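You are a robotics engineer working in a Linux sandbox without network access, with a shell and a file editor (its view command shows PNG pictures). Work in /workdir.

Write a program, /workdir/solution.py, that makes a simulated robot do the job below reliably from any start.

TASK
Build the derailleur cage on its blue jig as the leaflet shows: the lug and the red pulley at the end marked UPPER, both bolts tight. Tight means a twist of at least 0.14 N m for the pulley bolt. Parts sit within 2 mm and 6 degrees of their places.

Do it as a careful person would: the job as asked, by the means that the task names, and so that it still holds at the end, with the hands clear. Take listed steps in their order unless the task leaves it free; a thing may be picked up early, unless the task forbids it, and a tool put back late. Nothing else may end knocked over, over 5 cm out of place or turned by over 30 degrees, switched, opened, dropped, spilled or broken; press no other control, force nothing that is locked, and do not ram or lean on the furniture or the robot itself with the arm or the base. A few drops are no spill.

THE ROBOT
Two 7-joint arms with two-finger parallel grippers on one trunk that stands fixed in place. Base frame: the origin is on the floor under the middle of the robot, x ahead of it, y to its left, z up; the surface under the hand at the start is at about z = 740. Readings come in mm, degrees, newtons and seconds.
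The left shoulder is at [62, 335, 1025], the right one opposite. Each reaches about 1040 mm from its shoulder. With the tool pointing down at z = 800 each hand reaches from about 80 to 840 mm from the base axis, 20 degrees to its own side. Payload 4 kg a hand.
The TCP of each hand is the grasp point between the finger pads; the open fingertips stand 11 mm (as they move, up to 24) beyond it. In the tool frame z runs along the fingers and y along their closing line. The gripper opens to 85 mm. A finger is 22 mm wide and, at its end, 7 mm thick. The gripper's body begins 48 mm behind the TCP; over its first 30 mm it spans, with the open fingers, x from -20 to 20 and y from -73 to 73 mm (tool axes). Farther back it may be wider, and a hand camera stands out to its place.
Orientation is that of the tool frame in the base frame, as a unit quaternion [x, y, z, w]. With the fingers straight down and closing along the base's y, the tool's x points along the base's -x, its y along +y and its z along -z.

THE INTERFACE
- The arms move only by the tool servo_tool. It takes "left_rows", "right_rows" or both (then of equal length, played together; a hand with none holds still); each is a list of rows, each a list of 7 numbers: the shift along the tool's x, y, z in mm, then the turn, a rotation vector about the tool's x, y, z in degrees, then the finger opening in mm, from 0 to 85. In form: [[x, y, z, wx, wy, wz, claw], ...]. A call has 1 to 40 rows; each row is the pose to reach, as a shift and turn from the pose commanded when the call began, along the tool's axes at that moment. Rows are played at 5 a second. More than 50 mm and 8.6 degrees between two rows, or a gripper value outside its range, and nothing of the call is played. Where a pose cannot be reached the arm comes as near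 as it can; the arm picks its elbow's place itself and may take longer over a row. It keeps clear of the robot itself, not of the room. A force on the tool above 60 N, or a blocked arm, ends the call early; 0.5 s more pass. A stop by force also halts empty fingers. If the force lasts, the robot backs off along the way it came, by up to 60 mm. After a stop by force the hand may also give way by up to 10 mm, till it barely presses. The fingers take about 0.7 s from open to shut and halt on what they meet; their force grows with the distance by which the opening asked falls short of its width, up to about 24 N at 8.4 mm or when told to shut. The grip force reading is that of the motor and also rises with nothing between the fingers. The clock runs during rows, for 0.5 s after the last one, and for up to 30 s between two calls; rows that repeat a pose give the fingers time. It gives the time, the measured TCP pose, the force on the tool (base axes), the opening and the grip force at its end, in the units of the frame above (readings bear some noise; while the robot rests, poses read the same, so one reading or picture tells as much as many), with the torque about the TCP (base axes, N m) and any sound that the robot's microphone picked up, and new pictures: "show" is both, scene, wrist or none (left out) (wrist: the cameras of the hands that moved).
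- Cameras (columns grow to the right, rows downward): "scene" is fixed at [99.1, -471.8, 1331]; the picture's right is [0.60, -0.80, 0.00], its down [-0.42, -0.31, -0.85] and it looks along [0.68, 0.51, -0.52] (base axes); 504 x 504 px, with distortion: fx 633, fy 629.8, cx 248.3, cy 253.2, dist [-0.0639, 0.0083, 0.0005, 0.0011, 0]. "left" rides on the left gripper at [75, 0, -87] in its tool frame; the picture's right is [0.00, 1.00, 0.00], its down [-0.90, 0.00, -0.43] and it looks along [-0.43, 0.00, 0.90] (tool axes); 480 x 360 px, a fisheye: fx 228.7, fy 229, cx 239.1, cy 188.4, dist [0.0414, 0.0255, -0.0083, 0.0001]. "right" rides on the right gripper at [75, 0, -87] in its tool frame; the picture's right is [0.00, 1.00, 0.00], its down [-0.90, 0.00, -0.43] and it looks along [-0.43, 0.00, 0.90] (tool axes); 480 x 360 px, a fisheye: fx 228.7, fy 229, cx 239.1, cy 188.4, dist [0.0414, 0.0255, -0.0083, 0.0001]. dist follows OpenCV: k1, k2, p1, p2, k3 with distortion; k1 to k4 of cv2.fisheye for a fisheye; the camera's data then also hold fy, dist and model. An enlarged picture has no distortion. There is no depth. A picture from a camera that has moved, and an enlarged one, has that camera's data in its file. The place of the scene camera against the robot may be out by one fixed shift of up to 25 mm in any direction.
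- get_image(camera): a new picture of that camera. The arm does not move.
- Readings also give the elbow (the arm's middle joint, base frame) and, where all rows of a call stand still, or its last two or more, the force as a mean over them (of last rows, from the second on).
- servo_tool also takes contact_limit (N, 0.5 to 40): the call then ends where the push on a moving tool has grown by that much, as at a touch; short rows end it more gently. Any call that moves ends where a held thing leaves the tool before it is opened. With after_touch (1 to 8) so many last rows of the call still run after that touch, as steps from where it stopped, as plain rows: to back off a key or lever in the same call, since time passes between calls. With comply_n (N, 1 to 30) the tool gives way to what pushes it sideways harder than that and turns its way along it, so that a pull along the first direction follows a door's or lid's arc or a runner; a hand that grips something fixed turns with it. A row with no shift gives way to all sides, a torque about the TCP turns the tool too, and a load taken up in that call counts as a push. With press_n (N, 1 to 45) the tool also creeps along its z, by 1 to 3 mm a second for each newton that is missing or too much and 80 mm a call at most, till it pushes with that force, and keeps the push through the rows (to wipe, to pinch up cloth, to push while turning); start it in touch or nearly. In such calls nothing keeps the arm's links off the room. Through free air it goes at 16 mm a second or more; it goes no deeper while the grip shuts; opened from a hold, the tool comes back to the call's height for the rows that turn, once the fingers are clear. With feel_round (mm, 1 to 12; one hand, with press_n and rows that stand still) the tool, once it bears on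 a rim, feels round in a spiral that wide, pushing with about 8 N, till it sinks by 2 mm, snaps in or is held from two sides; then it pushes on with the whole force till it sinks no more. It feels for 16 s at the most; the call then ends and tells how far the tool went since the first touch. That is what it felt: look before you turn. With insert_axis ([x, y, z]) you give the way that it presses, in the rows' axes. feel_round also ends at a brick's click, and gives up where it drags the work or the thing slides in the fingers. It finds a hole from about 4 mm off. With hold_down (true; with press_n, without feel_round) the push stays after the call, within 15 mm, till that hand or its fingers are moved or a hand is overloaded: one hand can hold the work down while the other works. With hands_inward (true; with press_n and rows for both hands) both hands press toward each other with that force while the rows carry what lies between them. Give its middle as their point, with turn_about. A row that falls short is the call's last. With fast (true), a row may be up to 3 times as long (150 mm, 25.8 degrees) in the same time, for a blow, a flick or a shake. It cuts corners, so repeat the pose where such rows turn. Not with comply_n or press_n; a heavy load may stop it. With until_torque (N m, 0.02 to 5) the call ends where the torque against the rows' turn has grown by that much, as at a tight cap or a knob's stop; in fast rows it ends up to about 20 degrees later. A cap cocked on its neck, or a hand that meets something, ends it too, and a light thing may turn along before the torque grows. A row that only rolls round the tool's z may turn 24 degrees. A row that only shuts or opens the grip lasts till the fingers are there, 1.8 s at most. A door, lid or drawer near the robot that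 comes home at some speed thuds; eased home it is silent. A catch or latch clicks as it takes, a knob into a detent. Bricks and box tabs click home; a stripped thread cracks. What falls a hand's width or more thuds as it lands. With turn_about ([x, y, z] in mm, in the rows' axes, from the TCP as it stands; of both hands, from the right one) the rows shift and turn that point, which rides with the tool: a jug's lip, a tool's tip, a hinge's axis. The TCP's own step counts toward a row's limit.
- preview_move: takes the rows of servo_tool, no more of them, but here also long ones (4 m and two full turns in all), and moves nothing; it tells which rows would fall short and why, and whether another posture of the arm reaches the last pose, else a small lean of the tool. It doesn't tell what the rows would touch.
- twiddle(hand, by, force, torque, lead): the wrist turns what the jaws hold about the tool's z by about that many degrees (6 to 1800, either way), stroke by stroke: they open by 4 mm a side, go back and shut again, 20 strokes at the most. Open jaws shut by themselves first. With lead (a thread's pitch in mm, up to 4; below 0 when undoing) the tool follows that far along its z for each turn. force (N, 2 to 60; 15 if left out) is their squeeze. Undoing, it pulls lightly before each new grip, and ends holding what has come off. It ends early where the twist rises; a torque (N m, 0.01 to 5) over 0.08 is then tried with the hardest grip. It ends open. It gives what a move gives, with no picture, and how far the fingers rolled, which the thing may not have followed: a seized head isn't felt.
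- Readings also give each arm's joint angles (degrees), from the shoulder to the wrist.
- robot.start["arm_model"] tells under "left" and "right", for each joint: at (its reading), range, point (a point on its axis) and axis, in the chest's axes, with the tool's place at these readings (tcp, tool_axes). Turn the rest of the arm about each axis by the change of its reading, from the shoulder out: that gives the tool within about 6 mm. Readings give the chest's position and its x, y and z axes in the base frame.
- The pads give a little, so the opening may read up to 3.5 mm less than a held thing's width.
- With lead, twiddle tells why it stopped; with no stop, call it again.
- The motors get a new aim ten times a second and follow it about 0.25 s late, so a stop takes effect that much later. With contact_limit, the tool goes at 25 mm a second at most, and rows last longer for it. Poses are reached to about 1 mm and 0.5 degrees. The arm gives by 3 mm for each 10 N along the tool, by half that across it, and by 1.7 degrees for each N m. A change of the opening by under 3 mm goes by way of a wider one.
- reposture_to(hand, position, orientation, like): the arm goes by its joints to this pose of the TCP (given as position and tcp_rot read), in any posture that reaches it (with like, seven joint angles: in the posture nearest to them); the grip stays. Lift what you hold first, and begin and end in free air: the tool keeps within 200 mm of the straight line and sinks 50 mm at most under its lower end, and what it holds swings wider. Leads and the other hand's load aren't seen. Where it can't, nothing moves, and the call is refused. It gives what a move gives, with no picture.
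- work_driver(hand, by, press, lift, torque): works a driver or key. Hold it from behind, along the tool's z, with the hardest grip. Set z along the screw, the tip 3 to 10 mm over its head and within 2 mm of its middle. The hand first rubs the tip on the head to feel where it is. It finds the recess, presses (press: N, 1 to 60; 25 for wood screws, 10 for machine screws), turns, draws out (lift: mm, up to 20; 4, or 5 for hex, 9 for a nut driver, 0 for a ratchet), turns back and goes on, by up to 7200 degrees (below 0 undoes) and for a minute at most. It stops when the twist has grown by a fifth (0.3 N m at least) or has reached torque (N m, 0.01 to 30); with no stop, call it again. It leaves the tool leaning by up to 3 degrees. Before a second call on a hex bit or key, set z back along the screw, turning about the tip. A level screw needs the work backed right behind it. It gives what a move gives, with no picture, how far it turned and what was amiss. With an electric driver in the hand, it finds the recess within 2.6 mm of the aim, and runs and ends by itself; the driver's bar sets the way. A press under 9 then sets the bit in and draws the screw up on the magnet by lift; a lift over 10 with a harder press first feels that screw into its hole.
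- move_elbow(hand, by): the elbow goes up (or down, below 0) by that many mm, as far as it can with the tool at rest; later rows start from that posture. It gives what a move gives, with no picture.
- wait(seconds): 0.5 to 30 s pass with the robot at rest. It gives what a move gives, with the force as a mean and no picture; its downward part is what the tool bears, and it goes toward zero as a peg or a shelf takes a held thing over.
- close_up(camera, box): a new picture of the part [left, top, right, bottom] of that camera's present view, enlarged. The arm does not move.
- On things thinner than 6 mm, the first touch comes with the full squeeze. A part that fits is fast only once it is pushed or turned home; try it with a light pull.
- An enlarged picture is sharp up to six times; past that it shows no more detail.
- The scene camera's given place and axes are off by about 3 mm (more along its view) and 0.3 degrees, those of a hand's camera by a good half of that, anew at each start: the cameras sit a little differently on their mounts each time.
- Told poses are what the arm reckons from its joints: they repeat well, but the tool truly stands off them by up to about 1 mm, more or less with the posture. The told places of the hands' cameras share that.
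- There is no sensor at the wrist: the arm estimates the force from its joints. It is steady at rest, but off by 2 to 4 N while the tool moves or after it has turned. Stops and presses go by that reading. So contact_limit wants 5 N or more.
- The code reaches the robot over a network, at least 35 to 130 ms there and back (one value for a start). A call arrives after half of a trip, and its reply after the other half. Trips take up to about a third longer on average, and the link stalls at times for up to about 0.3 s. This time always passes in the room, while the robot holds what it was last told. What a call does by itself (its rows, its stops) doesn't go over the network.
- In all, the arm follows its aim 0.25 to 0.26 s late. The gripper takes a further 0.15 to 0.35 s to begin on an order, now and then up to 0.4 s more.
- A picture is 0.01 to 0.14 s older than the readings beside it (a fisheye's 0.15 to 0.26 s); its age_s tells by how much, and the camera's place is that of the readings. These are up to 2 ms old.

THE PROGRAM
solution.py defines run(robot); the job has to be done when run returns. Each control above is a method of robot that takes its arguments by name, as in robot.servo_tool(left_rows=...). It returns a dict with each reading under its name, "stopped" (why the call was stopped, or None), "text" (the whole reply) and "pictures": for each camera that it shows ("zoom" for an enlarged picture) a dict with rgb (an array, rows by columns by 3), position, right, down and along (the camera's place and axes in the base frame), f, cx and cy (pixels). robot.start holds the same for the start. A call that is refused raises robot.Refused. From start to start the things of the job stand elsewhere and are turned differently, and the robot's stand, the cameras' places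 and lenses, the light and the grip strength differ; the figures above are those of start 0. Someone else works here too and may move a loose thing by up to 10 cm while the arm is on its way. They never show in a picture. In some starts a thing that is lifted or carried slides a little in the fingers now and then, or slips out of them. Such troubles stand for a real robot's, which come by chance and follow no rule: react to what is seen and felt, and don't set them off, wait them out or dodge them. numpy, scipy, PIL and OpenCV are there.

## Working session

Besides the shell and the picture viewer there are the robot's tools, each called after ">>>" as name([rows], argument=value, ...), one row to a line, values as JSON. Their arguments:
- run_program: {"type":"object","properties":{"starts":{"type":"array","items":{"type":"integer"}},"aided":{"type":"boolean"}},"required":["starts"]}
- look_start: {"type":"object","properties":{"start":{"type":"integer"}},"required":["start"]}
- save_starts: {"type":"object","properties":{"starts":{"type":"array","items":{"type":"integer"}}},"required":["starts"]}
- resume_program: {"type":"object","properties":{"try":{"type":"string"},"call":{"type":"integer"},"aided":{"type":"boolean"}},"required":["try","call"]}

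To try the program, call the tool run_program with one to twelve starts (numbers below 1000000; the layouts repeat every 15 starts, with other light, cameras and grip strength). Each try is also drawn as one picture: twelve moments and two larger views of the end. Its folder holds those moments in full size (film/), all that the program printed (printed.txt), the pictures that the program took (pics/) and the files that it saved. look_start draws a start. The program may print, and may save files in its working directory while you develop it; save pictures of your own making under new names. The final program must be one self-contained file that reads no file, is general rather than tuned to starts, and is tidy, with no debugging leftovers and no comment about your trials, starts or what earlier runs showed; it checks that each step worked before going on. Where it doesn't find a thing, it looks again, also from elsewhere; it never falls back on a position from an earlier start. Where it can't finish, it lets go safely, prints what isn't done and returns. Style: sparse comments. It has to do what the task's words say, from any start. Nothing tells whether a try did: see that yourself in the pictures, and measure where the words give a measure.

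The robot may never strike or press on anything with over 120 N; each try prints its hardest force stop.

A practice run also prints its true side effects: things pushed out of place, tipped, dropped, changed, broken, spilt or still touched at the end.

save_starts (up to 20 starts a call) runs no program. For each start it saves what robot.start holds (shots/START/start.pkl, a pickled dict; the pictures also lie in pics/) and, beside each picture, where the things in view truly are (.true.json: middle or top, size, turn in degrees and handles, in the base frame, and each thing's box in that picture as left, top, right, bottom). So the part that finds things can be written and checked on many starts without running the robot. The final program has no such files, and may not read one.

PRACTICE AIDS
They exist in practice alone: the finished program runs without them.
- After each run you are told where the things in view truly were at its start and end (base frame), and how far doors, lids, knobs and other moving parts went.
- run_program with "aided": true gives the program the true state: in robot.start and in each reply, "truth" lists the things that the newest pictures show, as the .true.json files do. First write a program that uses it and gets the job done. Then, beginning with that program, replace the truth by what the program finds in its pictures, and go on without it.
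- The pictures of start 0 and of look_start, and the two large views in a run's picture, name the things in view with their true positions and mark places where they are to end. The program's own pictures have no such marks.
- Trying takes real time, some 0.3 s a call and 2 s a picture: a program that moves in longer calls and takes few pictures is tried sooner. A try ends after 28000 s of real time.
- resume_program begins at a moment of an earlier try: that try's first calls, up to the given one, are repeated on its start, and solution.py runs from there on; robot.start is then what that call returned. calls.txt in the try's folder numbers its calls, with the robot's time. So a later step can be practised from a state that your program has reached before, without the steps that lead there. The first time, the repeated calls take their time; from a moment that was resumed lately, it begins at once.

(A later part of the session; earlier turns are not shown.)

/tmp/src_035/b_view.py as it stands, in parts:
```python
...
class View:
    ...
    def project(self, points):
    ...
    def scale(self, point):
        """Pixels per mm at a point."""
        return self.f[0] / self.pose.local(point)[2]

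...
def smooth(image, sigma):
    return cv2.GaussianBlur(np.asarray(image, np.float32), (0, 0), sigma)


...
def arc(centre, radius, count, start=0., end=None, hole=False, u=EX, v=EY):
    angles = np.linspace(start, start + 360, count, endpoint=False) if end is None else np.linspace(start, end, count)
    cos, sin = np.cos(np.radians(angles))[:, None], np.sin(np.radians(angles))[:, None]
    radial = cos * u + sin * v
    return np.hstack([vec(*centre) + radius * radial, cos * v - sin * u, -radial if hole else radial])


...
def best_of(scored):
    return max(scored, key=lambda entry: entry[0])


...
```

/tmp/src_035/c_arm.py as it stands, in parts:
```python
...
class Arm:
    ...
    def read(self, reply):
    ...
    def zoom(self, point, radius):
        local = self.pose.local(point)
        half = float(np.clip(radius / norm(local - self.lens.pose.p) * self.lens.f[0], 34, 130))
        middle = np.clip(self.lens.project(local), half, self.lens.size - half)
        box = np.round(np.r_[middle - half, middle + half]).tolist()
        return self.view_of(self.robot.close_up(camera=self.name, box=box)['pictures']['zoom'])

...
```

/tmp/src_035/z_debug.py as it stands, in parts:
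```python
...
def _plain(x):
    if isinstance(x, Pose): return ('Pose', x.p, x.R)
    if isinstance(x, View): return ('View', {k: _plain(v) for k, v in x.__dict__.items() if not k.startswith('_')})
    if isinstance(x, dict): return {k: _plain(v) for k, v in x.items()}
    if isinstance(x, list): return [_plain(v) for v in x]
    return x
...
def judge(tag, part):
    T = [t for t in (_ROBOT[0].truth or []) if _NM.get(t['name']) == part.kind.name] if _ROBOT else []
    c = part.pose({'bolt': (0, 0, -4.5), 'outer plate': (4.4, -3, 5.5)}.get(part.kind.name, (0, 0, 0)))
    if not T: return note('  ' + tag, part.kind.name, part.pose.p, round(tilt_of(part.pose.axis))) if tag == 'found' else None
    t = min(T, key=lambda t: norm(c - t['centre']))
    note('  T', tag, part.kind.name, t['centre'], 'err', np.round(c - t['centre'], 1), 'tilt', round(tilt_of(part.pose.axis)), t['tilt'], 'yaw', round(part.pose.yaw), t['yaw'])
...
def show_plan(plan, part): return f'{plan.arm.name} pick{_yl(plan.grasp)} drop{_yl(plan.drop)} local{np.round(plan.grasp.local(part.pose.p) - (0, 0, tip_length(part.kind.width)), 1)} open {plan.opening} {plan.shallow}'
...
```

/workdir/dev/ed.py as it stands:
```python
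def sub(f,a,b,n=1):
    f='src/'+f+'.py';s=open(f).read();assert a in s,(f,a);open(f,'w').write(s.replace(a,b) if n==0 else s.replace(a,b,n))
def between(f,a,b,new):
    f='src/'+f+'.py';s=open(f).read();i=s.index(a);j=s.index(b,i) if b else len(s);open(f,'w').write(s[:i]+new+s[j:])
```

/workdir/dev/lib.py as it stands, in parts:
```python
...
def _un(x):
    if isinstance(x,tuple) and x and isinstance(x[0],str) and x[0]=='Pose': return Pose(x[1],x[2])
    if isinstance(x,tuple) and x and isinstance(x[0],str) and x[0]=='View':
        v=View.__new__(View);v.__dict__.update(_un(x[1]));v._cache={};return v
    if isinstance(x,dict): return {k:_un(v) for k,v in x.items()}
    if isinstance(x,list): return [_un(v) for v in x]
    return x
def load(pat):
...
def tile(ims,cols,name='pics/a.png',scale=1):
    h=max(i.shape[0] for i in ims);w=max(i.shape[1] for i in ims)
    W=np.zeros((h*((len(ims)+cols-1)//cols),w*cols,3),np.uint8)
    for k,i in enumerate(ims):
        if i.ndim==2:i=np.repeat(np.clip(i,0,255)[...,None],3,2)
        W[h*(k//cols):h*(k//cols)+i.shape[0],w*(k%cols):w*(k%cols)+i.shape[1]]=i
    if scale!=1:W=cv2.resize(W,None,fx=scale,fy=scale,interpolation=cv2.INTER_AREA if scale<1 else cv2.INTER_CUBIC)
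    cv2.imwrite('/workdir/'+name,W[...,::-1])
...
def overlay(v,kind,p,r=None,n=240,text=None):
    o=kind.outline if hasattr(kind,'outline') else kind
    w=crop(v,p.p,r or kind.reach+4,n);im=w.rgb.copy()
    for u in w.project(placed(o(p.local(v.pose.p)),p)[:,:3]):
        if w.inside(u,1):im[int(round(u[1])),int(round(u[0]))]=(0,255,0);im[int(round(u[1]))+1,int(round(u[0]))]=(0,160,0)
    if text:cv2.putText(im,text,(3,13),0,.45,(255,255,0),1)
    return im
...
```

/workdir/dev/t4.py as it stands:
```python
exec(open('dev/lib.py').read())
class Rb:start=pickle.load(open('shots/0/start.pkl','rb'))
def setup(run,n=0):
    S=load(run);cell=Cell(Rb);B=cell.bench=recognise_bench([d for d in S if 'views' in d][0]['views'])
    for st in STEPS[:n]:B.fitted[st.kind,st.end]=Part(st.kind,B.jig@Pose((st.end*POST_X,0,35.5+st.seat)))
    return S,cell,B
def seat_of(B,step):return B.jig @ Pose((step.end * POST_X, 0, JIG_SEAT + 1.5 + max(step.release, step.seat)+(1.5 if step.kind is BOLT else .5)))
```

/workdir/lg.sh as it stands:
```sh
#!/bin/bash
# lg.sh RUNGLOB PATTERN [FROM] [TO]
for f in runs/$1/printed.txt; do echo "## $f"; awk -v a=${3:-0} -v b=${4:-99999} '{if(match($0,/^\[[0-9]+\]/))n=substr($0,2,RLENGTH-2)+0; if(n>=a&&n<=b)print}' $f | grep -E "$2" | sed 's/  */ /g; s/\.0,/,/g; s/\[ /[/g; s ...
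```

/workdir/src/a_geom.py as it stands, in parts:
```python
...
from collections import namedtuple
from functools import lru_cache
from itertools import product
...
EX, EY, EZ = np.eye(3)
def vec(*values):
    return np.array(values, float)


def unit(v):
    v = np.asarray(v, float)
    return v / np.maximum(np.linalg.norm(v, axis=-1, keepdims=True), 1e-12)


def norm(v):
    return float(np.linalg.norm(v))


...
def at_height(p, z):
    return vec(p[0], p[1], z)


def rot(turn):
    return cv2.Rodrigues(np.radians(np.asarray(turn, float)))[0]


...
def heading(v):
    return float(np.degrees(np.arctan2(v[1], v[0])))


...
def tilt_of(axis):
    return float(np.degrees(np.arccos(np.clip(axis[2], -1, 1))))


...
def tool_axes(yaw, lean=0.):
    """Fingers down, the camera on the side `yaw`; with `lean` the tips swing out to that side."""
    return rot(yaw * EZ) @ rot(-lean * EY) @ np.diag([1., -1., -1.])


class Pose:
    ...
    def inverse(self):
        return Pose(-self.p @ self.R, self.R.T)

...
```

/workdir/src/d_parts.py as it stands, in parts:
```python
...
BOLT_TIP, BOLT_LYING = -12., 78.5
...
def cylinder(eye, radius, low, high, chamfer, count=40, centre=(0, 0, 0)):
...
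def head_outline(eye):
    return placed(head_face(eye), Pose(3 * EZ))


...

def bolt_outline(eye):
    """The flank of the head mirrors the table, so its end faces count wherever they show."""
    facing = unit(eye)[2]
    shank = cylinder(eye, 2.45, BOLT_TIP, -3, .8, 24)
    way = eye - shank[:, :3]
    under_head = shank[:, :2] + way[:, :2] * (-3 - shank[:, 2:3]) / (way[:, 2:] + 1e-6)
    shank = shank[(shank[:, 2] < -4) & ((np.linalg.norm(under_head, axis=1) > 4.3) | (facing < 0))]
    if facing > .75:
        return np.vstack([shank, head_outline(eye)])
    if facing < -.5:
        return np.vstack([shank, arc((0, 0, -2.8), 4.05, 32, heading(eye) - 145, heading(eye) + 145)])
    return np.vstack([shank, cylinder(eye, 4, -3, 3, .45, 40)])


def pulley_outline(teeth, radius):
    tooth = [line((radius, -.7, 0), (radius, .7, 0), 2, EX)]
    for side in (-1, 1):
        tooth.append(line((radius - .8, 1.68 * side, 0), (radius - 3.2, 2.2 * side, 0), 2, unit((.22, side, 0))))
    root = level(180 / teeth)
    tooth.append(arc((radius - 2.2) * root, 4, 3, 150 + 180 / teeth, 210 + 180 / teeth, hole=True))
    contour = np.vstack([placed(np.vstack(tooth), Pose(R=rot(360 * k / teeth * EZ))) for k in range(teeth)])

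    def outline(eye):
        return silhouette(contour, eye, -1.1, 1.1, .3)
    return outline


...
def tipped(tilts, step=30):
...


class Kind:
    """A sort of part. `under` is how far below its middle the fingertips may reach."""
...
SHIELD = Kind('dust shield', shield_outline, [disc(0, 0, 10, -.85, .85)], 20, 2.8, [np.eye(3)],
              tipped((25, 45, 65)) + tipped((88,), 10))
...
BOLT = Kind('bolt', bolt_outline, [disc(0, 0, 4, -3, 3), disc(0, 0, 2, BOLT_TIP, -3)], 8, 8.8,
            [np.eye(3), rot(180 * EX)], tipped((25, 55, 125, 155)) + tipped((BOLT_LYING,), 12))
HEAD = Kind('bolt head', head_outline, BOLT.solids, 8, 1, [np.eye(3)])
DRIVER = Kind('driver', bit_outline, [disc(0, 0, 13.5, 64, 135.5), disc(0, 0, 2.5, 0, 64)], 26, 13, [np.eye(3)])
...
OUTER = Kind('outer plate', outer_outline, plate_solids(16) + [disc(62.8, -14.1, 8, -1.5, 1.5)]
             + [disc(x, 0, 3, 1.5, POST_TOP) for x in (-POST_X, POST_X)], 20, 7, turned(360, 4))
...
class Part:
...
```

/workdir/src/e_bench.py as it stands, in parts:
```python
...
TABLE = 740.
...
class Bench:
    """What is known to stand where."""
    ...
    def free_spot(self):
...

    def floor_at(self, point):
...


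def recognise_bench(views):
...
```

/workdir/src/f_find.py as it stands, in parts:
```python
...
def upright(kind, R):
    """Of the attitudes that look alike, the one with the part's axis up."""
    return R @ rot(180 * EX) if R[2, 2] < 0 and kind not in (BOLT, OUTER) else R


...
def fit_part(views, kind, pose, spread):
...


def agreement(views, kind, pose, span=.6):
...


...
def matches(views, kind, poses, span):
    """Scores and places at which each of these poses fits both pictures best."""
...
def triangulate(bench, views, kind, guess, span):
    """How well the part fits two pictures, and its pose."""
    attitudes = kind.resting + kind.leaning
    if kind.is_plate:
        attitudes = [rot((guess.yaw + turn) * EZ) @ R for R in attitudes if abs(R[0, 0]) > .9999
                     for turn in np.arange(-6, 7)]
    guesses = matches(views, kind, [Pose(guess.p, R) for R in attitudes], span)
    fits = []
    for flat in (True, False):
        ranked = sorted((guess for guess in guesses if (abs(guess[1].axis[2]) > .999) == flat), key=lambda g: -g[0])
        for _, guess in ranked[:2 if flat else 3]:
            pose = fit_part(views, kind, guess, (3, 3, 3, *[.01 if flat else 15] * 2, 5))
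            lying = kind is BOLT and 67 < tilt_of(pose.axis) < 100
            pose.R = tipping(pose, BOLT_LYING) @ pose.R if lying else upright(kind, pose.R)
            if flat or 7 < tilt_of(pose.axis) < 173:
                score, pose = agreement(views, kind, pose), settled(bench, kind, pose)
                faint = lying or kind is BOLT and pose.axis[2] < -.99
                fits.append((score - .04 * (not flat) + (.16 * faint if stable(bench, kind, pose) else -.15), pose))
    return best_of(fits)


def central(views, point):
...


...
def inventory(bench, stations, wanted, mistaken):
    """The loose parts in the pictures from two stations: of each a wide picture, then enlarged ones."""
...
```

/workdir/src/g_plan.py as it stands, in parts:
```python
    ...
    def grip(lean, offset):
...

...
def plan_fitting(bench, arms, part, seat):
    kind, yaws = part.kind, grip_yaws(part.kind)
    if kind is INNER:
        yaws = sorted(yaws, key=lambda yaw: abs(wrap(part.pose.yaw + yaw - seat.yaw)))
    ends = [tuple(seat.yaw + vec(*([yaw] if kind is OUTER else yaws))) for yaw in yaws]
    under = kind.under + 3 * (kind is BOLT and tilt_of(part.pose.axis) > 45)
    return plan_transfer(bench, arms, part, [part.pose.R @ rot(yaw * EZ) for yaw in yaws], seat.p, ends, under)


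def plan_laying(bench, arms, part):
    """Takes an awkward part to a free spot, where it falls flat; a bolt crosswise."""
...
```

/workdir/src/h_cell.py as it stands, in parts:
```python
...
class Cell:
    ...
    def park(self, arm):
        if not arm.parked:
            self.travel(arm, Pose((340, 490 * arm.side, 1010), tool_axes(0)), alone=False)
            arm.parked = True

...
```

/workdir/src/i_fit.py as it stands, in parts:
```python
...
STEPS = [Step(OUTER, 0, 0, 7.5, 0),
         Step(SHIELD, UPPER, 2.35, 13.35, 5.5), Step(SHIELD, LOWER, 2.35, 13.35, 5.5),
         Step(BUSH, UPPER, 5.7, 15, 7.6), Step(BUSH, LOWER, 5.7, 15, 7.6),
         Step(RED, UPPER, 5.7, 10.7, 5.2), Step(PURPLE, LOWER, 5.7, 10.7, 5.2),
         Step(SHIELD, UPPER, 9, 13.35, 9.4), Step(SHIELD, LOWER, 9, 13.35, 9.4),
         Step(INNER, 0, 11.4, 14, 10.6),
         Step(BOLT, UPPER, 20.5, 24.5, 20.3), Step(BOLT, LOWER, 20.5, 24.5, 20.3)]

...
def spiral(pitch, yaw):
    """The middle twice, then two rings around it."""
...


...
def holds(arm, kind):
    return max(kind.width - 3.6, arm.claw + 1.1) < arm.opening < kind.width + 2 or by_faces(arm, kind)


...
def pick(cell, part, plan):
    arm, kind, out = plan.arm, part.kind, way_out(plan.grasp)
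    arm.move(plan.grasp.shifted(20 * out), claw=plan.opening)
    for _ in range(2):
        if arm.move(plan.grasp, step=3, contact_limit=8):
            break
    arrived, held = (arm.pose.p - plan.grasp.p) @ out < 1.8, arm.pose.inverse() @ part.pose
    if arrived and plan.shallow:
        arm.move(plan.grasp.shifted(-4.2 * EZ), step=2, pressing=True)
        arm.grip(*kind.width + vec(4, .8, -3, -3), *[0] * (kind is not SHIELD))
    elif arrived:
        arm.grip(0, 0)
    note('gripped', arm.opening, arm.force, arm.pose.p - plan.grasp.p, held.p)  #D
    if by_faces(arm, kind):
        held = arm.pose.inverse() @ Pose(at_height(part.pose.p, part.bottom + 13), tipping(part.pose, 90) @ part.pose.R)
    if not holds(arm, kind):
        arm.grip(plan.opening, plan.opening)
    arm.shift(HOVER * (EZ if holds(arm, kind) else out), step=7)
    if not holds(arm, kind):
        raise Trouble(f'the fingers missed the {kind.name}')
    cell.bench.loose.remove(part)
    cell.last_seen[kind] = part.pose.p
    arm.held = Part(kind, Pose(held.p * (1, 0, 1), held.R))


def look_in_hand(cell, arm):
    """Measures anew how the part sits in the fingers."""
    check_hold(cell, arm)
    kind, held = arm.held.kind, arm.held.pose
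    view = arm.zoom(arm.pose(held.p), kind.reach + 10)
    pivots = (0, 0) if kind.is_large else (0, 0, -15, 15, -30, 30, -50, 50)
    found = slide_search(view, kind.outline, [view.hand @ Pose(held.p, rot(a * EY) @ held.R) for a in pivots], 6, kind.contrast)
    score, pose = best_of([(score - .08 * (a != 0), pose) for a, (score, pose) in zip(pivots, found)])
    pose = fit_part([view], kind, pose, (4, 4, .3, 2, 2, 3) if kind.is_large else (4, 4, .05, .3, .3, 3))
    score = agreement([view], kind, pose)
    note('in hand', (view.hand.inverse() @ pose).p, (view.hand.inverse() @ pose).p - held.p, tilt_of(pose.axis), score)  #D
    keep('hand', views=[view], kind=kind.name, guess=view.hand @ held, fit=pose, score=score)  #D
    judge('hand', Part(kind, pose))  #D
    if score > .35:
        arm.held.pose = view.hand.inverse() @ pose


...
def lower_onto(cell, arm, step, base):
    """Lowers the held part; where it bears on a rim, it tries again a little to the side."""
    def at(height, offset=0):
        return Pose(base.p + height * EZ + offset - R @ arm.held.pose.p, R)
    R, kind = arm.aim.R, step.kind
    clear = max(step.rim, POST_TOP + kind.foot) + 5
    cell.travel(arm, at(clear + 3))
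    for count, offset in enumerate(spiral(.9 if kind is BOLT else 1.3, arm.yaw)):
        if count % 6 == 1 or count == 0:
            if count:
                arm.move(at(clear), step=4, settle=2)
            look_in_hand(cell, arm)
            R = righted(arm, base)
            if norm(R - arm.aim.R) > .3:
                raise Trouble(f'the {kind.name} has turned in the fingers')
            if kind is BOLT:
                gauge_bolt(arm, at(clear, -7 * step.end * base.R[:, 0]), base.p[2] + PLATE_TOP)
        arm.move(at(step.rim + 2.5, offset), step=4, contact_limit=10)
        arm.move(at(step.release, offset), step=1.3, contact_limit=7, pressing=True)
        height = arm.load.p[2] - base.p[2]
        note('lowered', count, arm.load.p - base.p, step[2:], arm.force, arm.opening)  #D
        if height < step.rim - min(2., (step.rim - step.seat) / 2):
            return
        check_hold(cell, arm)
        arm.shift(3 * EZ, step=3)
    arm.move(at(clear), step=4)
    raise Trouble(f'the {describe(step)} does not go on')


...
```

```bash
cd /workdir; sed -n 40,80p dev/lib.py; cat > /tmp/v.py <<'E'
exec(open('dev/lib.py').read())
ims=[]
for run,ns,p in(('037_start1',(452,474,568),vec(445.3,24.5,744.5)),('037_start0',None,vec(540.1,-15.1,744.5))):
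  for d in load(run):
    if d['tag']=='survey' and (d['n'] in ns if ns else 320<d['n']<427):
        print(d['n'])
        for st in d['stations']:
            v=central(st[1:],p);u=v.project(p).astype(int);r=int(16*v.scale(p))
            im=cv2.copyMakeBorder(v.rgb,r,r,r,r,0)[u[1]:u[1]+2*r,u[0]:u[0]+2*r];ims.append(cv2.resize(im,(200,200),interpolation=cv2.INTER_CUBIC))
tile(ims,6)
E
python3 /tmp/v.py; ./lg.sh 037_start0 'seen|found|Setb' 320 427
```

```text
    if text:cv2.putText(im,text,(4,18),0,.6,(255,255,0),2)
    return im
def crop(v,c,r,n=200):
    s=v.scale(c);u=v.project(c);k=n/(2*r*s)
    im=cv2.warpAffine(v.rgb,np.array([[k,0,n/2-k*u[0]],[0,k,n/2-k*u[1]]]),(n,n),flags=cv2.INTER_CUBIC)
    cc=(v.centre-u)*k+n/2
    return View(dict(rgb=im,f=v.f[0]*k,fy=v.f[1]*k,cx=cc[0],cy=cc[1]),v.pose,v.hand,v.opening)
def overlay(v,kind,p,r=None,n=240,text=None):
    o=kind.outline if hasattr(kind,'outline') else kind
    w=crop(v,p.p,r or kind.reach+4,n);im=w.rgb.copy()
    for u in w.project(placed(o(p.local(v.pose.p)),p)[:,:3]):
        if w.inside(u,1):im[int(round(u[1])),int(round(u[0]))]=(0,255,0);im[int(round(u[1]))+1,int(round(u[0]))]=(0,160,0)
    if text:cv2.putText(im,text,(3,13),0,.45,(255,255,0),1)
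    return im
NM={'dust shield':SHIELD,'pulley bush':BUSH,'pulley bolt':BOLT,'upper pulley':RED,'lower pulley':PURPLE,'outer cage plate':OUTER,'inner cage plate':INNER}
KN={k.name:k for k in [*NM.values(),HEAD,DRIVER]}
def cases(test):
    for d in pickle.load(open('/workdir/dev/set.pkl','rb')):
        if test(d):
            vs=[]
            for png,v in d['views']:v=_un(v);v.rgb=cv2.imdecode(png,1);vs.append(v)
            yield dict(d,views=vs,guess=_un(d['guess']),fit=_un(d['fit']),bench=Bench(*_un(d['frames']),[]))
452
474
568
346
368
396
423
## runs/037_start0/printed.txt
[346] seen bolt [653.6 6.47 796.33] 54.84 147.6 0.13
[346] seen bolt [537.02 -12.7 749.39] 180.0 0.01 0.21
[346] seen bolt [705.12 70.35 752. ] 0.0 0.0 0.08
[346] seen bolt [666.24 26.99 782.59] 130.39 -90.73 0.28
[346] seen bolt [670.86 36.92 781.73] 78.5 -163.84 0.37
[346] seen bolt [650.27 16.16 798.6 ] 160.57 147.58 0.13
[346] seen bolt [686.68 39.67 755.2 ] 180.0 0.01 0.38
[368] seen bolt [540.42 -14.14 744.52] 78.5 -87.8 0.55
[368] seen bolt [662.42 -61.85 775.38] 180.0 -0.0 0.43
[368] seen bolt [683.9 -79.72 752.48] 180.0 -0.0 0.22
[368] seen bolt [679.74 35.42 767.21] 180.0 0.0 0.34
[368] T found bolt [540 -10 743.0] err [1. 0.2 0.6] tilt 78 78 yaw -88 -45.0
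Setback: the bolt lies where the fingers cannot take it.
[396] seen bolt [684.31 -74.08 756.77] 180.0 0.01 0.41
[396] seen bolt [540.19 -14.33 744.52] 78.5 -95.83 0.54
[396] seen bolt [694.75 36.79 749. ] 180.0 0.01 0.32
[396] seen bolt [682.83 33.18 763. ] 180.0 0.01 0.32
[396] seen bolt [707.2 35.12 735.54] 78.5 -87.31 0.43
[396] seen bolt [706.13 26.78 744.52] 78.5 43.07 0.32
[396] seen bolt [696.26 33.06 757.69] 25.54 -119.07 0.21
[396] T found bolt [540 -10 743.0] err [0.7 0.1 0.6] tilt 78 78 yaw -96 -45.0
Setback: the bolt lies where the fingers cannot take it.
[423] seen bolt [685.68 -73.66 755.79] 149.5 -146.54 0.44
[423] seen bolt [540. -14.25 744.52] 78.5 -100.88 0.54
[423] seen bolt [683.68 -115.61 733.49] 180.0 -0.01 0.21
[423] seen bolt [679.95 -113.42 752. ] 0.0 0.01 0.1
[423] seen bolt [708.29 -79.69 749. ] 180.0 0.0 0.38
[423] seen bolt [702.78 24.98 748.84] 52.82 -121.37 0.22
[423] seen bolt [720.18 31.96 733.94] 78.5 -135.19 0.41
[423] T found bolt [540 -10 743.0] err [0.4 0.1 0.6] tilt 78 78 yaw -101 -45.0
```

View /workdir/pics/a.png

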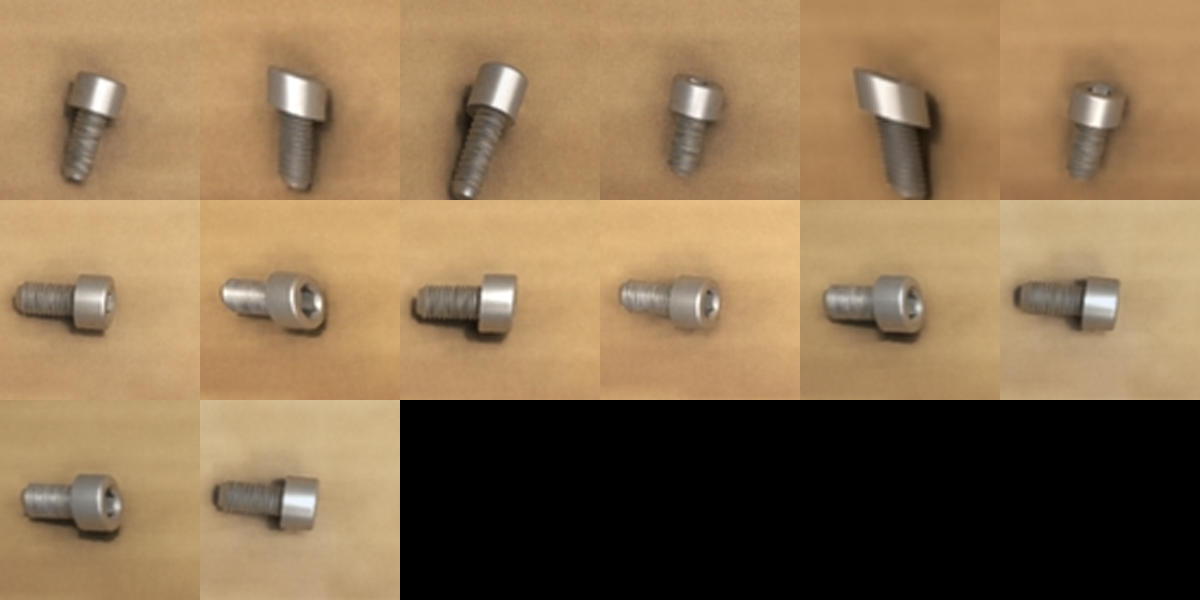

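```bash
cd /workdir; sed -n 1,195p src/b_view.py | grep -v '^$'
```

```text
# ---------------------------------------------------------------- pictures and edge fitting
class View:
    """A picture with its lens and the pose of its camera."""
    def __init__(self, picture, pose=None, hand=None, opening=0.):
        self.hand, self.opening = hand, opening
        self.rgb = np.asarray(picture['rgb'])
        self.pose = pose or told_pose(picture)
        self.f = vec(picture['f'], picture.get('fy', picture['f']))
        self.centre = vec(picture['cx'], picture['cy'])
        self.dist = picture.get('dist')
        self.fisheye = picture.get('model') == 'fisheye'
        self.size = vec(self.rgb.shape[1], self.rgb.shape[0])
        self._cache = {}
    def _bend(self, angle):
        k = self.dist
        return 1 + angle ** 2 * (k[0] + angle ** 2 * (k[1] + angle ** 2 * (k[2] + angle ** 2 * k[3])))
    def project(self, points):
        v = self.pose.local(points)
        if self.fisheye:
            r = np.maximum(np.linalg.norm(v[..., :2], axis=-1, keepdims=True), 1e-9)
            angle = np.minimum(np.arctan2(r, v[..., 2:]), 1.6)
            return v[..., :2] / r * angle * self._bend(angle) * self.f + self.centre
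        xy = v[..., :2] / np.maximum(v[..., 2:], 1e-3)
        if self.dist is not None:
            r2 = np.minimum((xy ** 2).sum(-1, keepdims=True), 2)
            xy = xy * (1 + r2 * (self.dist[0] + r2 * self.dist[1]))
        return xy * self.f + self.centre
    def rays(self, pixels):
        xy = seen = (np.asarray(pixels, float) - self.centre) / self.f
        if self.fisheye:
            angle = r = np.maximum(np.linalg.norm(seen, axis=-1, keepdims=True), 1e-9)
            for _ in range(8):
                angle = r / self._bend(angle)
            xy = seen / r * np.tan(np.minimum(angle, 1.5))
        elif self.dist is not None:
            for _ in range(5):
                r2 = (xy ** 2).sum(-1, keepdims=True)
                xy = seen / (1 + r2 * (self.dist[0] + r2 * self.dist[1]))
        return unit(np.concatenate([xy, np.ones_like(xy[..., :1])], -1)) @ self.pose.R.T
    def on_plane(self, pixels, z):
        rays = self.rays(pixels)
        return self.pose.p + rays * (z - self.pose.p[2]) / np.minimum(rays[..., 2:], -1e-3)
    def inside(self, pixels, margin=0):
        return np.all((pixels >= margin) & (pixels <= self.size - 1 - margin), axis=-1)
    def shows(self, points):
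        """Which points the camera's own gripper leaves in sight."""
        points = np.asarray(points, float)
        clear = np.ones(points.shape[:-1], bool)
        if self.hand is not None:
            eye = self.hand.local(self.pose.p)
            way = self.hand.local(points) - eye + 1e-9
            for low, high in gripper_boxes(self.opening):
                a, b = (low - eye) / way, (high - eye) / way
                enter, leave = np.minimum(a, b).max(-1), np.maximum(a, b).min(-1)
                clear &= (enter > leave) | (enter > 1) | (leave < 0)
        return clear
    def scale(self, point):
        """Pixels per mm at a point."""
        return self.f[0] / self.pose.local(point)[2]
    def soft(self, sigma):
        if sigma not in self._cache:
            self._cache[sigma] = smooth(16 * np.sqrt(self.rgb + np.float32(8)), sigma)
        return self._cache[sigma]
    def edges(self, sigma, floor):
        """Edge directions as doubled angles: near unit length on edges whose contrast exceeds the floor."""
        if (sigma, floor) not in self._cache:
            dx, dy = (cv2.Sobel(self.soft(sigma), -1, *order, scale=sigma / 8) for order in ((1, 0), (0, 1)))
            xx, yy, xy = (cv2.transform(a * b, np.ones((1, 3))) for a, b in ((dx, dx), (dy, dy), (dx, dy)))
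            ridge = cv2.dilate(xx + yy, np.ones((2 * round(3 * sigma) + 1,) * 2, np.uint8))
            energy = np.maximum(xx + yy, .45 * ridge) + np.float32(floor ** 2)
            self._cache[sigma, floor] = np.dstack([xx - yy, 2 * xy]) / energy[..., None]
        return self._cache[sigma, floor]
    def from_above(self, centre, half, pitch):
        """The picture turned to look straight down, `pitch` mm a pixel at the centre, and which pixels it holds."""
        size = np.round(2 * np.ones(2) * half / pitch).astype(int)
        offset = (centre - self.pose.p) / pitch
        lens = dict(f=-offset[2], cx=size[0] // 2 - offset[0], cy=size[1] // 2 + offset[1])
        top = View(dict(lens, rgb=np.zeros(size[::-1])), Pose(self.pose.p, np.diag([1., -1., -1.])))
        points = top.on_plane(np.dstack(np.meshgrid(*map(np.arange, size))), centre[2])
        pixels = self.project(points)
        top.rgb = sample(self.rgb, pixels)
        clear = cv2.resize(self.shows(points[::4, ::4]).astype(np.float32), tuple(map(int, size)))
        return top, self.inside(pixels, 3) & (clear > .99)
def told_pose(picture):
    axes = np.array([picture['right'], picture['down'], picture['along']], float).T
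    return Pose(picture['position'], Rotation.from_matrix(axes).as_matrix())
def sample(image, pixels):
    flat = np.asarray(pixels, np.float32).reshape(-1, pixels.shape[-2], 2)
    values = cv2.remap(image, flat, None, cv2.INTER_LINEAR, borderMode=cv2.BORDER_REPLICATE)
    return values.reshape(pixels.shape[:-1] + image.shape[2:])
def smooth(image, sigma):
    return cv2.GaussianBlur(np.asarray(image, np.float32), (0, 0), sigma)
def line(a, b, count, outward):
    """Edges are rows of a point, a tangent and the direction out of the thing."""
    a, b = vec(*a), vec(*b)
    points = a + (b - a) * np.linspace(0, 1, count)[:, None]
    return np.hstack([points, np.tile(unit(b - a), (count, 1)), np.tile(outward, (count, 1))])
def arc(centre, radius, count, start=0., end=None, hole=False, u=EX, v=EY):
    angles = np.linspace(start, start + 360, count, endpoint=False) if end is None else np.linspace(start, end, count)
    cos, sin = np.cos(np.radians(angles))[:, None], np.sin(np.radians(angles))[:, None]
    radial = cos * u + sin * v
    return np.hstack([vec(*centre) + radius * radial, cos * v - sin * u, -radial if hole else radial])
def placed(edges, pose):
    return np.hstack([pose(edges[:, :3]), edges[:, 3:6] @ pose.R.T, edges[:, 6:] @ pose.R.T])
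def edge_pixels(view, edges):
    pixels = view.project(edges[:, :3])
    along = unit(view.project(edges[:, :3] + .05 * edges[:, 3:6]) - pixels)
    across = np.c_[-along[:, 1], along[:, 0]]
    outward = (across * (view.project(edges[:, :3] + .05 * edges[:, 6:]) - pixels)).sum(1)
    return pixels, across * np.where(outward < 0, -1, 1)[:, None]
def find_edges(field, pixels, across, reach):
    """The strongest step near each pixel: a fall outward in a one-channel field, any change in a colour one."""
    steps = np.linspace(-reach, reach, 2 * int(max(reach * 2, 6)) + 1)
    probes = pixels[:, None] + steps[None, :, None] * across[:, None]
    change = sample(field, probes - across[:, None]) - sample(field, probes + across[:, None])
    if change.ndim == 3:
        change = np.linalg.norm(change, axis=2)
    left, mid, right = change[:, :-2], change[:, 1:-1], change[:, 2:]
    peaks = np.where((mid >= left) & (mid >= right), mid, 0)
    best = (peaks * (1 - .5 * (steps[1:-1] / reach) ** 2)).argmax(1)
    left, mid, right, strength = (a[np.arange(len(best)), best] for a in (left, mid, right, peaks))
    between = np.clip(.5 * (right - left) / np.maximum(2 * mid - left - right, 1e-6), -.5, .5)
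    return steps[best + 1] + between * (steps[1] - steps[0]), strength
def fit_pose(sights, outline, pose, spread, reaches=(1.2, .7, .4, .25), floor=3.):
    """Moves a pose until the outline lies on edges in the (view, field) pairs; gives it and the share that fits."""
    start, total, share = pose, np.zeros(6), 0.
    stiffness = np.diag(1 / np.maximum(np.asarray(spread, float), 1e-4) ** 2)
    for reach in reaches:
        slopes, offsets, found = [], [], []
        for view, field in sights:
            edges = placed(outline(pose.local(view.pose.p)), pose)
            pixels, across = edge_pixels(view, edges)
            keep = view.inside(pixels, 4) & view.shows(edges[:, :3])
            if not keep.any():
                continue
            points, pixels, across = edges[keep, :3], pixels[keep], across[keep]
            scale = view.scale(points.mean(0))
            offset, strength = find_edges(field, pixels, across, max(reach * scale, 2.))
            moves = [*np.eye(3), *(np.radians(np.cross(e, points - pose.p)) for e in np.eye(3))]
            slopes.append(np.stack([((view.project(points + .1 * m) - pixels) * across).sum(1) * 10 for m in moves], 1))
            offsets.append(offset)
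            found.append(strength > floor)
        if not slopes:
            return pose, 0.
        slopes, offsets, found = np.vstack(slopes), np.concatenate(offsets), np.concatenate(found)
        step, width = np.zeros(6), max(reach * scale, 2.)
        for width in (width, width / 2, max(width / 4, 1.), max(width / 4, 1.)):
            weight = found / (1 + ((offsets - slopes @ step) / width) ** 2) ** 2 * min(1., 30 / len(found))
            step = np.linalg.solve(slopes.T * weight @ slopes + stiffness,
                                   slopes.T * weight @ offsets - stiffness @ total)
        total = total + step
        pose = start.nudged(total)
        share = float(np.mean(found & (abs(offsets - slopes @ step) < 1.3))) * min(1., len(found) / 12)
    return pose, share
def template(view, outline, pose):
    """The pixels of the outline that are in sight, and their doubled angles."""
    edges = placed(outline(pose.local(view.pose.p)), pose)
    pixels, across = edge_pixels(view, edges)
    keep = view.inside(pixels) & view.shows(edges[:, :3])
    x, y = across[keep].T
    return pixels[keep], np.c_[x * x - y * y, 2 * x * y]
```

```bash
cd /workdir; cat > /tmp/v.py <<'E'
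exec(open('dev/lib.py').read())
ims=[];C=[]
for run,ns,p,yaw in(('037_start1',(452,474,568),vec(445.3,24.5,744.5),-25),('037_start0',(346,368,396,423),vec(540.1,-14.5,744.5),-88)):
  S=load(run);B=recognise_bench(S[0]['views'])
  for d in S:
    if d['tag']=='survey' and d['n'] in ns:
        C.append((d['n'],_plain(d['stations']),_plain([B.jig,B.plate_tray,B.parts_tray]),p,yaw))
        vs=[central(st[1:],p) for st in d['stations']]
        g=Pose(p,rot(yaw*EZ)@rot(78.5*EY));s,g=matches(vs,BOLT,[g],4)[0];f=fit_part(vs,BOLT,g,(3,3,3,15,15,5))
        print(d['n'],round(s,2),g.p,f.p,tilt_of(f.axis),heading(f.axis),agreement(vs,BOLT,f),[v.scale(p) for v in vs])
        ims+=[overlay(v,BOLT,f,n=250) for v in vs]
pickle.dump(C,open('dev/lying.pkl','wb'))
tile(ims[:12],6)
E
python3 /tmp/v.py
```

```text
452 0.6 [447.79  26.24 742.39] [448.19  26.46 741.83] 71.32005992348293 -21.808301720789427 0.33477376893936495 [np.float64(2.784929971150984), np.float64(2.3712378011623962)]
474 0.57 [447.07  26.07 742.78] [446.86  25.91 742.32] 76.03656108030331 -24.601039258885034 0.27515144775779193 [np.float64(2.88079619565167), np.float64(2.8816824646605332)]
568 0.78 [445.17  26.01 741.89] [445.26  26.3  741.54] 79.64895237191735 -21.552000953796583 0.404645221308192 [np.float64(2.2963167050129787), np.float64(2.9375646346238384)]
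346 0.86 [540.4  -13.88 744.55] [540.19 -13.87 744.52] 85.51059737156643 -87.63560680066831 0.3981219212491345 [np.float64(2.9171938575327494), np.float64(2.6250158788170115)]
368 0.68 [539.86 -14.5  744.83] [540.06 -14.2  743.93] 83.83989935679504 -87.05034465033006 0.3391160800550874 [np.float64(2.6832084356379653), np.float64(2.936609783091407)]
396 0.74 [539.76 -14.66 745.25] [539.96 -14.39 744.57] 82.49237158989847 -87.63006285895358 0.36497281907994894 [np.float64(2.699846763168927), np.float64(2.9165568441662826)]
423 0.72 [540.72 -14.63 743.92] [540.4  -14.26 743.71] 77.75965169587579 -91.0135113574078 0.3628862568029459 [np.float64(2.6996674630191757), np.float64(2.936547646755509)]
```

View /workdir/pics/a.png

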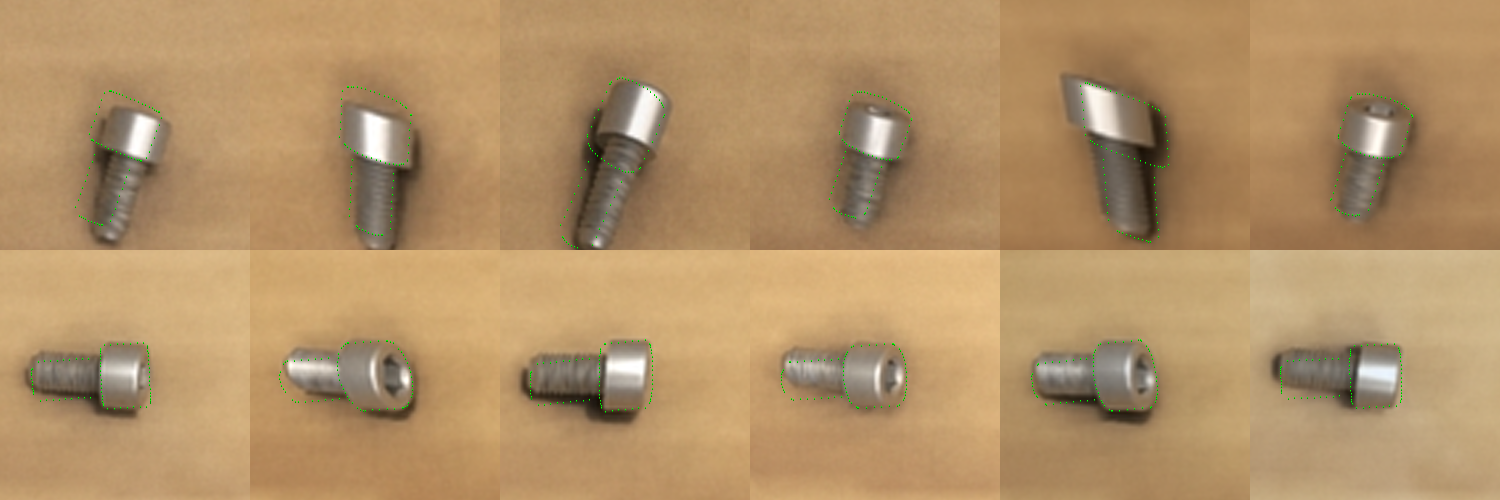

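```bash
cd /workdir; python3 - <<'E'
exec(open('dev/ed.py').read())
sub('b_view','''    def from_above(self''','''    def by_hue(self):
        """The picture without shadows and gleams: bright where it is less brown."""
        view, rgb = copy(self), smooth(self.rgb, .8) + (12, 0, 6)
        grey = np.clip(230 + 260 * np.log(rgb[..., 2] / rgb[..., 0]), 0, 255)
        view.rgb, view._cache = np.dstack([grey] * 3).astype(np.uint8), {}
        return view

    def from_above(self''')
sub('a_geom','from functools','from copy import copy\nfrom functools')
between('d_parts','def bolt_outline','def pulley_outline','''def bolt_outline(eye):
    """The flank of the head mirrors the table, so its end faces count wherever they show."""
    facing = unit(eye)[2]
    shank = cylinder(eye, 2.45, BOLT_TIP, -2, .8, 24)
    way = eye - shank[:, :3]
    under_head = shank[:, :2] + way[:, :2] * (-2 - shank[:, 2:3]) / (way[:, 2:] + 1e-6)
    shank = shank[(shank[:, 2] < -3) & ((np.linalg.norm(under_head, axis=1) > 4.3) | (facing < 0))]
    if facing > .75:
        return np.vstack([shank, head_outline(eye)])
    if facing < -.5:
        return np.vstack([shank, arc((0, 0, -1.9), 4.05, 32, heading(eye) - 145, heading(eye) + 145)])
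    return np.vstack([shank, cylinder(eye, 4.1, -2, 3, .35, 40)])


''')
E
sed -i 's/vs=\[central(st\[1:\],p) for/vs=[central(st[1:],p).by_hue() for/' /tmp/v.py; python3 /tmp/v.py | cut -c1-110
```

```text
452 0.92 [445.8   24.76 743.74] [446.01  25.75 743.93] 78.20261203819692 -19.46645070255626 0.560372565865495 
474 0.86 [445.28  24.72 744.84] [445.47  25.69 744.65] 78.84319802133423 -20.478760463203944 0.501270223416913
568 1.05 [444.45  24.35 745.88] [444.57  25.19 745.42] 77.01992085236824 -20.919250586955645 0.645704552378026
346 0.87 [541.5  -13.59 743.85] [540.47 -13.45 744.24] 74.80320094943062 -96.82245850619032 0.6048189355128628
368 0.94 [541.35 -13.69 743.37] [540.61 -13.65 744.27] 80.68008897826645 -90.4372121135743 0.4995108186671912 
396 0.8 [541.1  -14.19 744.97] [541.17 -14.21 744.82] 75.120752627941 -87.45956940278462 0.41061179093568134 [
423 0.82 [540.86 -14.2  745.3 ] [539.94 -13.96 745.4 ] 79.89294311905934 -93.4142052342337 0.46128161448166094
```

View /workdir/pics/a.png

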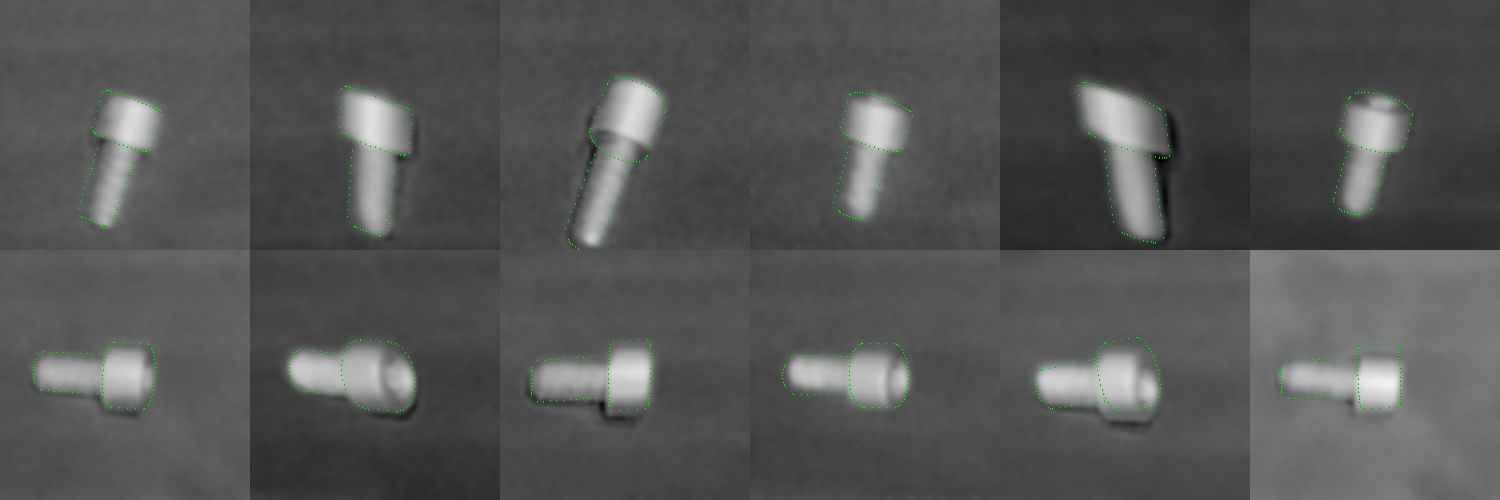

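```bash
cd /workdir; python3 - <<'E'
exec(open('dev/ed.py').read())
sub('d_parts','''8, 8.8,
''','''8, 8,
''')
sub('d_parts',"HEAD = Kind(","""BOLT_CORE = Kind('bolt', lambda eye: bolt_outline(eye) * np.r_[.8, .8, np.ones(7)], BOLT.solids, 8, 8,
                 tipped((BOLT_LYING,), 12))
HEAD = Kind(""")
sub('f_find',"lying = kind is BOLT and 67","lying = kind in (BOLT, BOLT_CORE) and 67")
sub('f_find',"kind not in (BOLT, OUTER) else R","kind not in (BOLT, BOLT_CORE, OUTER) else R")
sub('f_find','''    return best_of(fits)
''','''    if kind is BOLT and bench.floor_at(guess.p) == TABLE:
        fits.append(triangulate(bench, [view.by_hue() for view in views], BOLT_CORE, guess, max(span, 6)))
    return best_of(fits)
''')
# parking
sub('h_cell',"Pose((340, 490 * arm.side, 1010), tool_axes(0))","Pose((340, self.bench.jig.p[1] - 45 + 435 * arm.side, 1010), tool_axes(0))")
# shield pinch
sub('i_fit',"arm.grip(*kind.width + vec(4, .8, -3, -3), *[0] * (kind is not SHIELD))","arm.grip(*kind.width + vec(4, .8, -3, -3), 0)")
sub('i_fit',"return max(kind.width - 3.6, arm.claw + 1.1) < arm.opening","return kind.width - 3.6 < arm.opening")
sub('i_fit',"20.5, 24.5, 20.3","20.5, 25.2, 20.3",0)
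sub('i_fit',"spiral(.9 if kind is BOLT else 1.3, arm.yaw)","spiral(1.3, arm.yaw)")
sub('i_fit',"""    view = arm.zoom(arm.pose(held.p), kind.reach + 10)
""","""    view = arm.zoom(arm.pose(held.p), kind.reach + 10)
    # Reckoned as the hand stood at the pick, where the part's height is known.
    view.hand, view.pose = cell.plan.grasp, cell.plan.grasp @ arm.lens.pose
""")
sub('i_fit',"judge('hand', Part(kind, pose))","judge('hand', Part(kind, arm.pose @ view.hand.inverse() @ pose))")
E
cat > dev/t12.py <<'E'
exec(open('dev/lib.py').read())
for n,st,fr,p,yaw in pickle.load(open('dev/lying.pkl','rb')):
    B=Bench(*_un(fr),[]);st=_un(st);N=[];note=lambda *a:N.append(a)
    t=_time.time();P=inventory(B,st,{BOLT:1},[])
    print(n,[(q.pose.p-p,round(tilt_of(q.pose.axis)),round(heading(q.pose.axis))) for q in P],[round(a[-1],2) for a in N],round(_time.time()-t,1))
E
python3 dev/t12.py; cat dev/mkset.py
```

```text
452 [(array([ 0.41,  0.83, -0.01]), 78, -18)] [0.8] 1.0
474 [(array([ 0.02,  1.02, -0.01]), 78, -17)] [0.77] 1.2
568 [(array([-0.79,  0.71, -0.01]), 78, -16)] [0.77] 1.2
346 [(array([ 0.44,  1.77, -3.21]), 78, -98)] [0.11, 0.77] 1.7
368 [(array([-0.08,  0.83,  0.02]), 78, -97)] [0.77] 1.2
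396 [(array([-0.08,  0.48,  0.02]), 78, -96)] [0.44, 0.68] 1.9
423 [(array([-0.51,  0.32,  0.01]), 78, -98)] [np.float64(0.3), 0.67] 1.6
exec(open('dev/t4.py').read())
import re
# collects cropped inspect/hand views with truth into dev/set.pkl
out=pickle.load(open('dev/set.pkl','rb')) if os.path.exists('dev/set.pkl') else []
done={d['run'] for d in out}
for r in sorted(glob.glob('runs/'+sys.argv[1])):
    run=r.split('/')[1]
    if run in done or not os.path.exists(r+'/keep.pkl'):continue
    S,cell,B=setup(run);T={}
    for l in open(r+'/printed.txt'):
        m=re.match(r'\[(\d+)\]\s+T (\w+) .*?\[(.*?)\] err.*tilt \d+ (\d+)',l)
        if m:T[int(m[1])]=(m[2],vec(*eval(m[3])),int(m[4]))
    for d in S:
        if d['tag'] in('inspect','hand'):
            out.append(dict(run=run,n=d['n'],tag=d['tag'],kind=d['kind'],score=d['score'],truth=T.get(d['n']),frames=_plain([B.jig,B.plate_tray,B.parts_tray]),guess=_plain(d['guess']),fit=_plain(d['fit']),
                views=[(cv2.imencode('.png',v.rgb)[1],_plain(View.__new__(View)) and ('View',{k:_plain(x) for k,x in v.__dict__.items() if k not in('rgb','_cache')})) for v in d['views']]))
pickle.dump(out,open('dev/set.pkl','wb'));print(len(out))
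```

```bash
cd /workdir; python3 - <<'E'
exec(open('dev/ed.py').read())
sub('g_plan',"kind.under + 3 * (kind","kind.under + 4 * (kind")
E
cat > dev/t13.py <<'E'
exec(open('dev/t4.py').read())
for run in sys.argv[1:]:
    S,cell,B=setup(run,10)
    for a in cell.arms:a.parked=True
    for yaw in range(-180,180,15):
        P=Part(BOLT,Pose(at_height(B.free_spot(),744.5),rot(yaw*EZ)@rot(78.5*EY)));o=[]
        for i in (10,11):
            c,p=plan_fitting(B,cell.arms,P,seat_of(B,STEPS[i]));o.append('%.1f '%c+(show_plan(p,P)[:-13] if p else ''))
        B.loose=[P];c,p=plan_laying(B,cell.arms,P);B.loose=[]
        print(yaw,' | '.join(o),'| lay %.1f'%c)
E
python3 dev/t13.py 037_start0 | sed 's/  */ /g'
```

```text
-180 8.2 left pick(0, 44) drop(105, -35) local[-7.5 0. -1.7] | 8.3 left pick(0, 44) drop(-165, -35) local[-7.5 0. -1.7] | lay 1.6
-165 7.6 left pick(15, 49) drop(105, -30) local[-9.2 0. -2.2] | 7.8 left pick(15, 49) drop(-165, -30) local[-9.2 0. -2.2] | lay 1.5
-150 7.3 left pick(30, 49) drop(105, -30) local[-9.2 -0. -2.2] | 7.4 left pick(30, 49) drop(-165, -30) local[-9.2 -0. -2.2] | lay 1.5
-135 7.1 left pick(45, 49) drop(105, -30) local[-9.2 0. -2.2] | 7.2 left pick(45, 49) drop(-165, -30) local[-9.2 0. -2.2] | lay 1.5
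-120 6.9 left pick(60, 49) drop(105, -30) local[-9.2 -0. -2.2] | 7.0 left pick(60, 49) drop(-165, -30) local[-9.2 -0. -2.2] | lay 1.6
-105 7.2 left pick(75, 48) drop(105, -30) local[-9.2 0. -2.2] | 7.3 right pick(75, 44) drop(-105, -35) local[-7.5 -0. -1.7] | lay 1.6
-90 6.1 right pick(90, 49) drop(165, -30) local[-9.2 0. -2.2] | 6.0 right pick(90, 49) drop(-105, -30) local[-9.2 0. -2.2] | lay 1.7
-75 5.7 right pick(105, 58) drop(150, -20) local[-9.2 -0. -5. ] | 5.6 right pick(105, 58) drop(-105, -20) local[-9.2 -0. -5. ] | lay 1.6
-60 5.5 right pick(120, 58) drop(150, -20) local[-9.2 -0. -5. ] | 5.4 right pick(120, 58) drop(-105, -20) local[-9.2 -0. -5. ] | lay 1.6
-45 5.8 right pick(135, 49) drop(165, -30) local[-9.2 -0. -2.2] | 5.7 right pick(135, 49) drop(-105, -30) local[-9.2 -0. -2.2] | lay 1.5
-30 6.8 right pick(150, 44) drop(165, -35) local[-7.5 0. -1.7] | 6.7 right pick(150, 44) drop(-105, -35) local[-7.5 0. -1.7] | lay 1.5
-15 inf | inf | lay 1.5
0 inf | inf | lay 1.6
15 inf | inf | lay 1.5
30 7.0 left pick(-150, 44) drop(105, -35) local[-7.5 0. -1.7] | 7.1 left pick(-150, 44) drop(-165, -35) local[-7.5 0. -1.7] | lay 1.4
45 5.5 left pick(-135, 58) drop(105, -20) local[-9.2 0. -5. ] | 5.6 left pick(-135, 58) drop(-150, -20) local[-9.2 0. -5. ] | lay 1.5
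60 5.4 left pick(-120, 58) drop(105, -20) local[-9.2 0. -5. ] | 5.5 left pick(-120, 58) drop(-150, -20) local[-9.2 0. -5. ] | lay 1.5
75 5.5 left pick(-105, 58) drop(105, -20) local[-9.2 0. -5. ] | 5.7 left pick(-105, 58) drop(-150, -20) local[-9.2 0. -5. ] | lay 1.6
90 6.0 left pick(-90, 49) drop(105, -30) local[-9.2 0. -2.2] | 6.1 left pick(-90, 49) drop(-165, -30) local[-9.2 0. -2.2] | lay 1.7
105 6.6 right pick(-75, 48) drop(165, -30) local[-9.2 -0. -2.2] | 6.5 right pick(-75, 48) drop(-105, -30) local[-9.2 -0. -2.2] | lay 1.6
120 6.8 right pick(-60, 49) drop(165, -30) local[-9.2 0. -2.2] | 6.7 right pick(-60, 49) drop(-105, -30) local[-9.2 0. -2.2] | lay 1.5
135 7.0 right pick(-45, 49) drop(165, -30) local[-9.2 -0. -2.2] | 6.9 right pick(-45, 49) drop(-105, -30) local[-9.2 -0. -2.2] | lay 1.5
150 7.3 right pick(-30, 49) drop(165, -30) local[-9.2 0. -2.2] | 7.2 right pick(-30, 49) drop(-105, -30) local[-9.2 0. -2.2] | lay 1.5
165 7.9 right pick(-15, 44) drop(165, -35) local[-7.5 0. -1.7] | 7.8 right pick(-15, 44) drop(-105, -35) local[-7.5 0. -1.7] | lay 1.5
```

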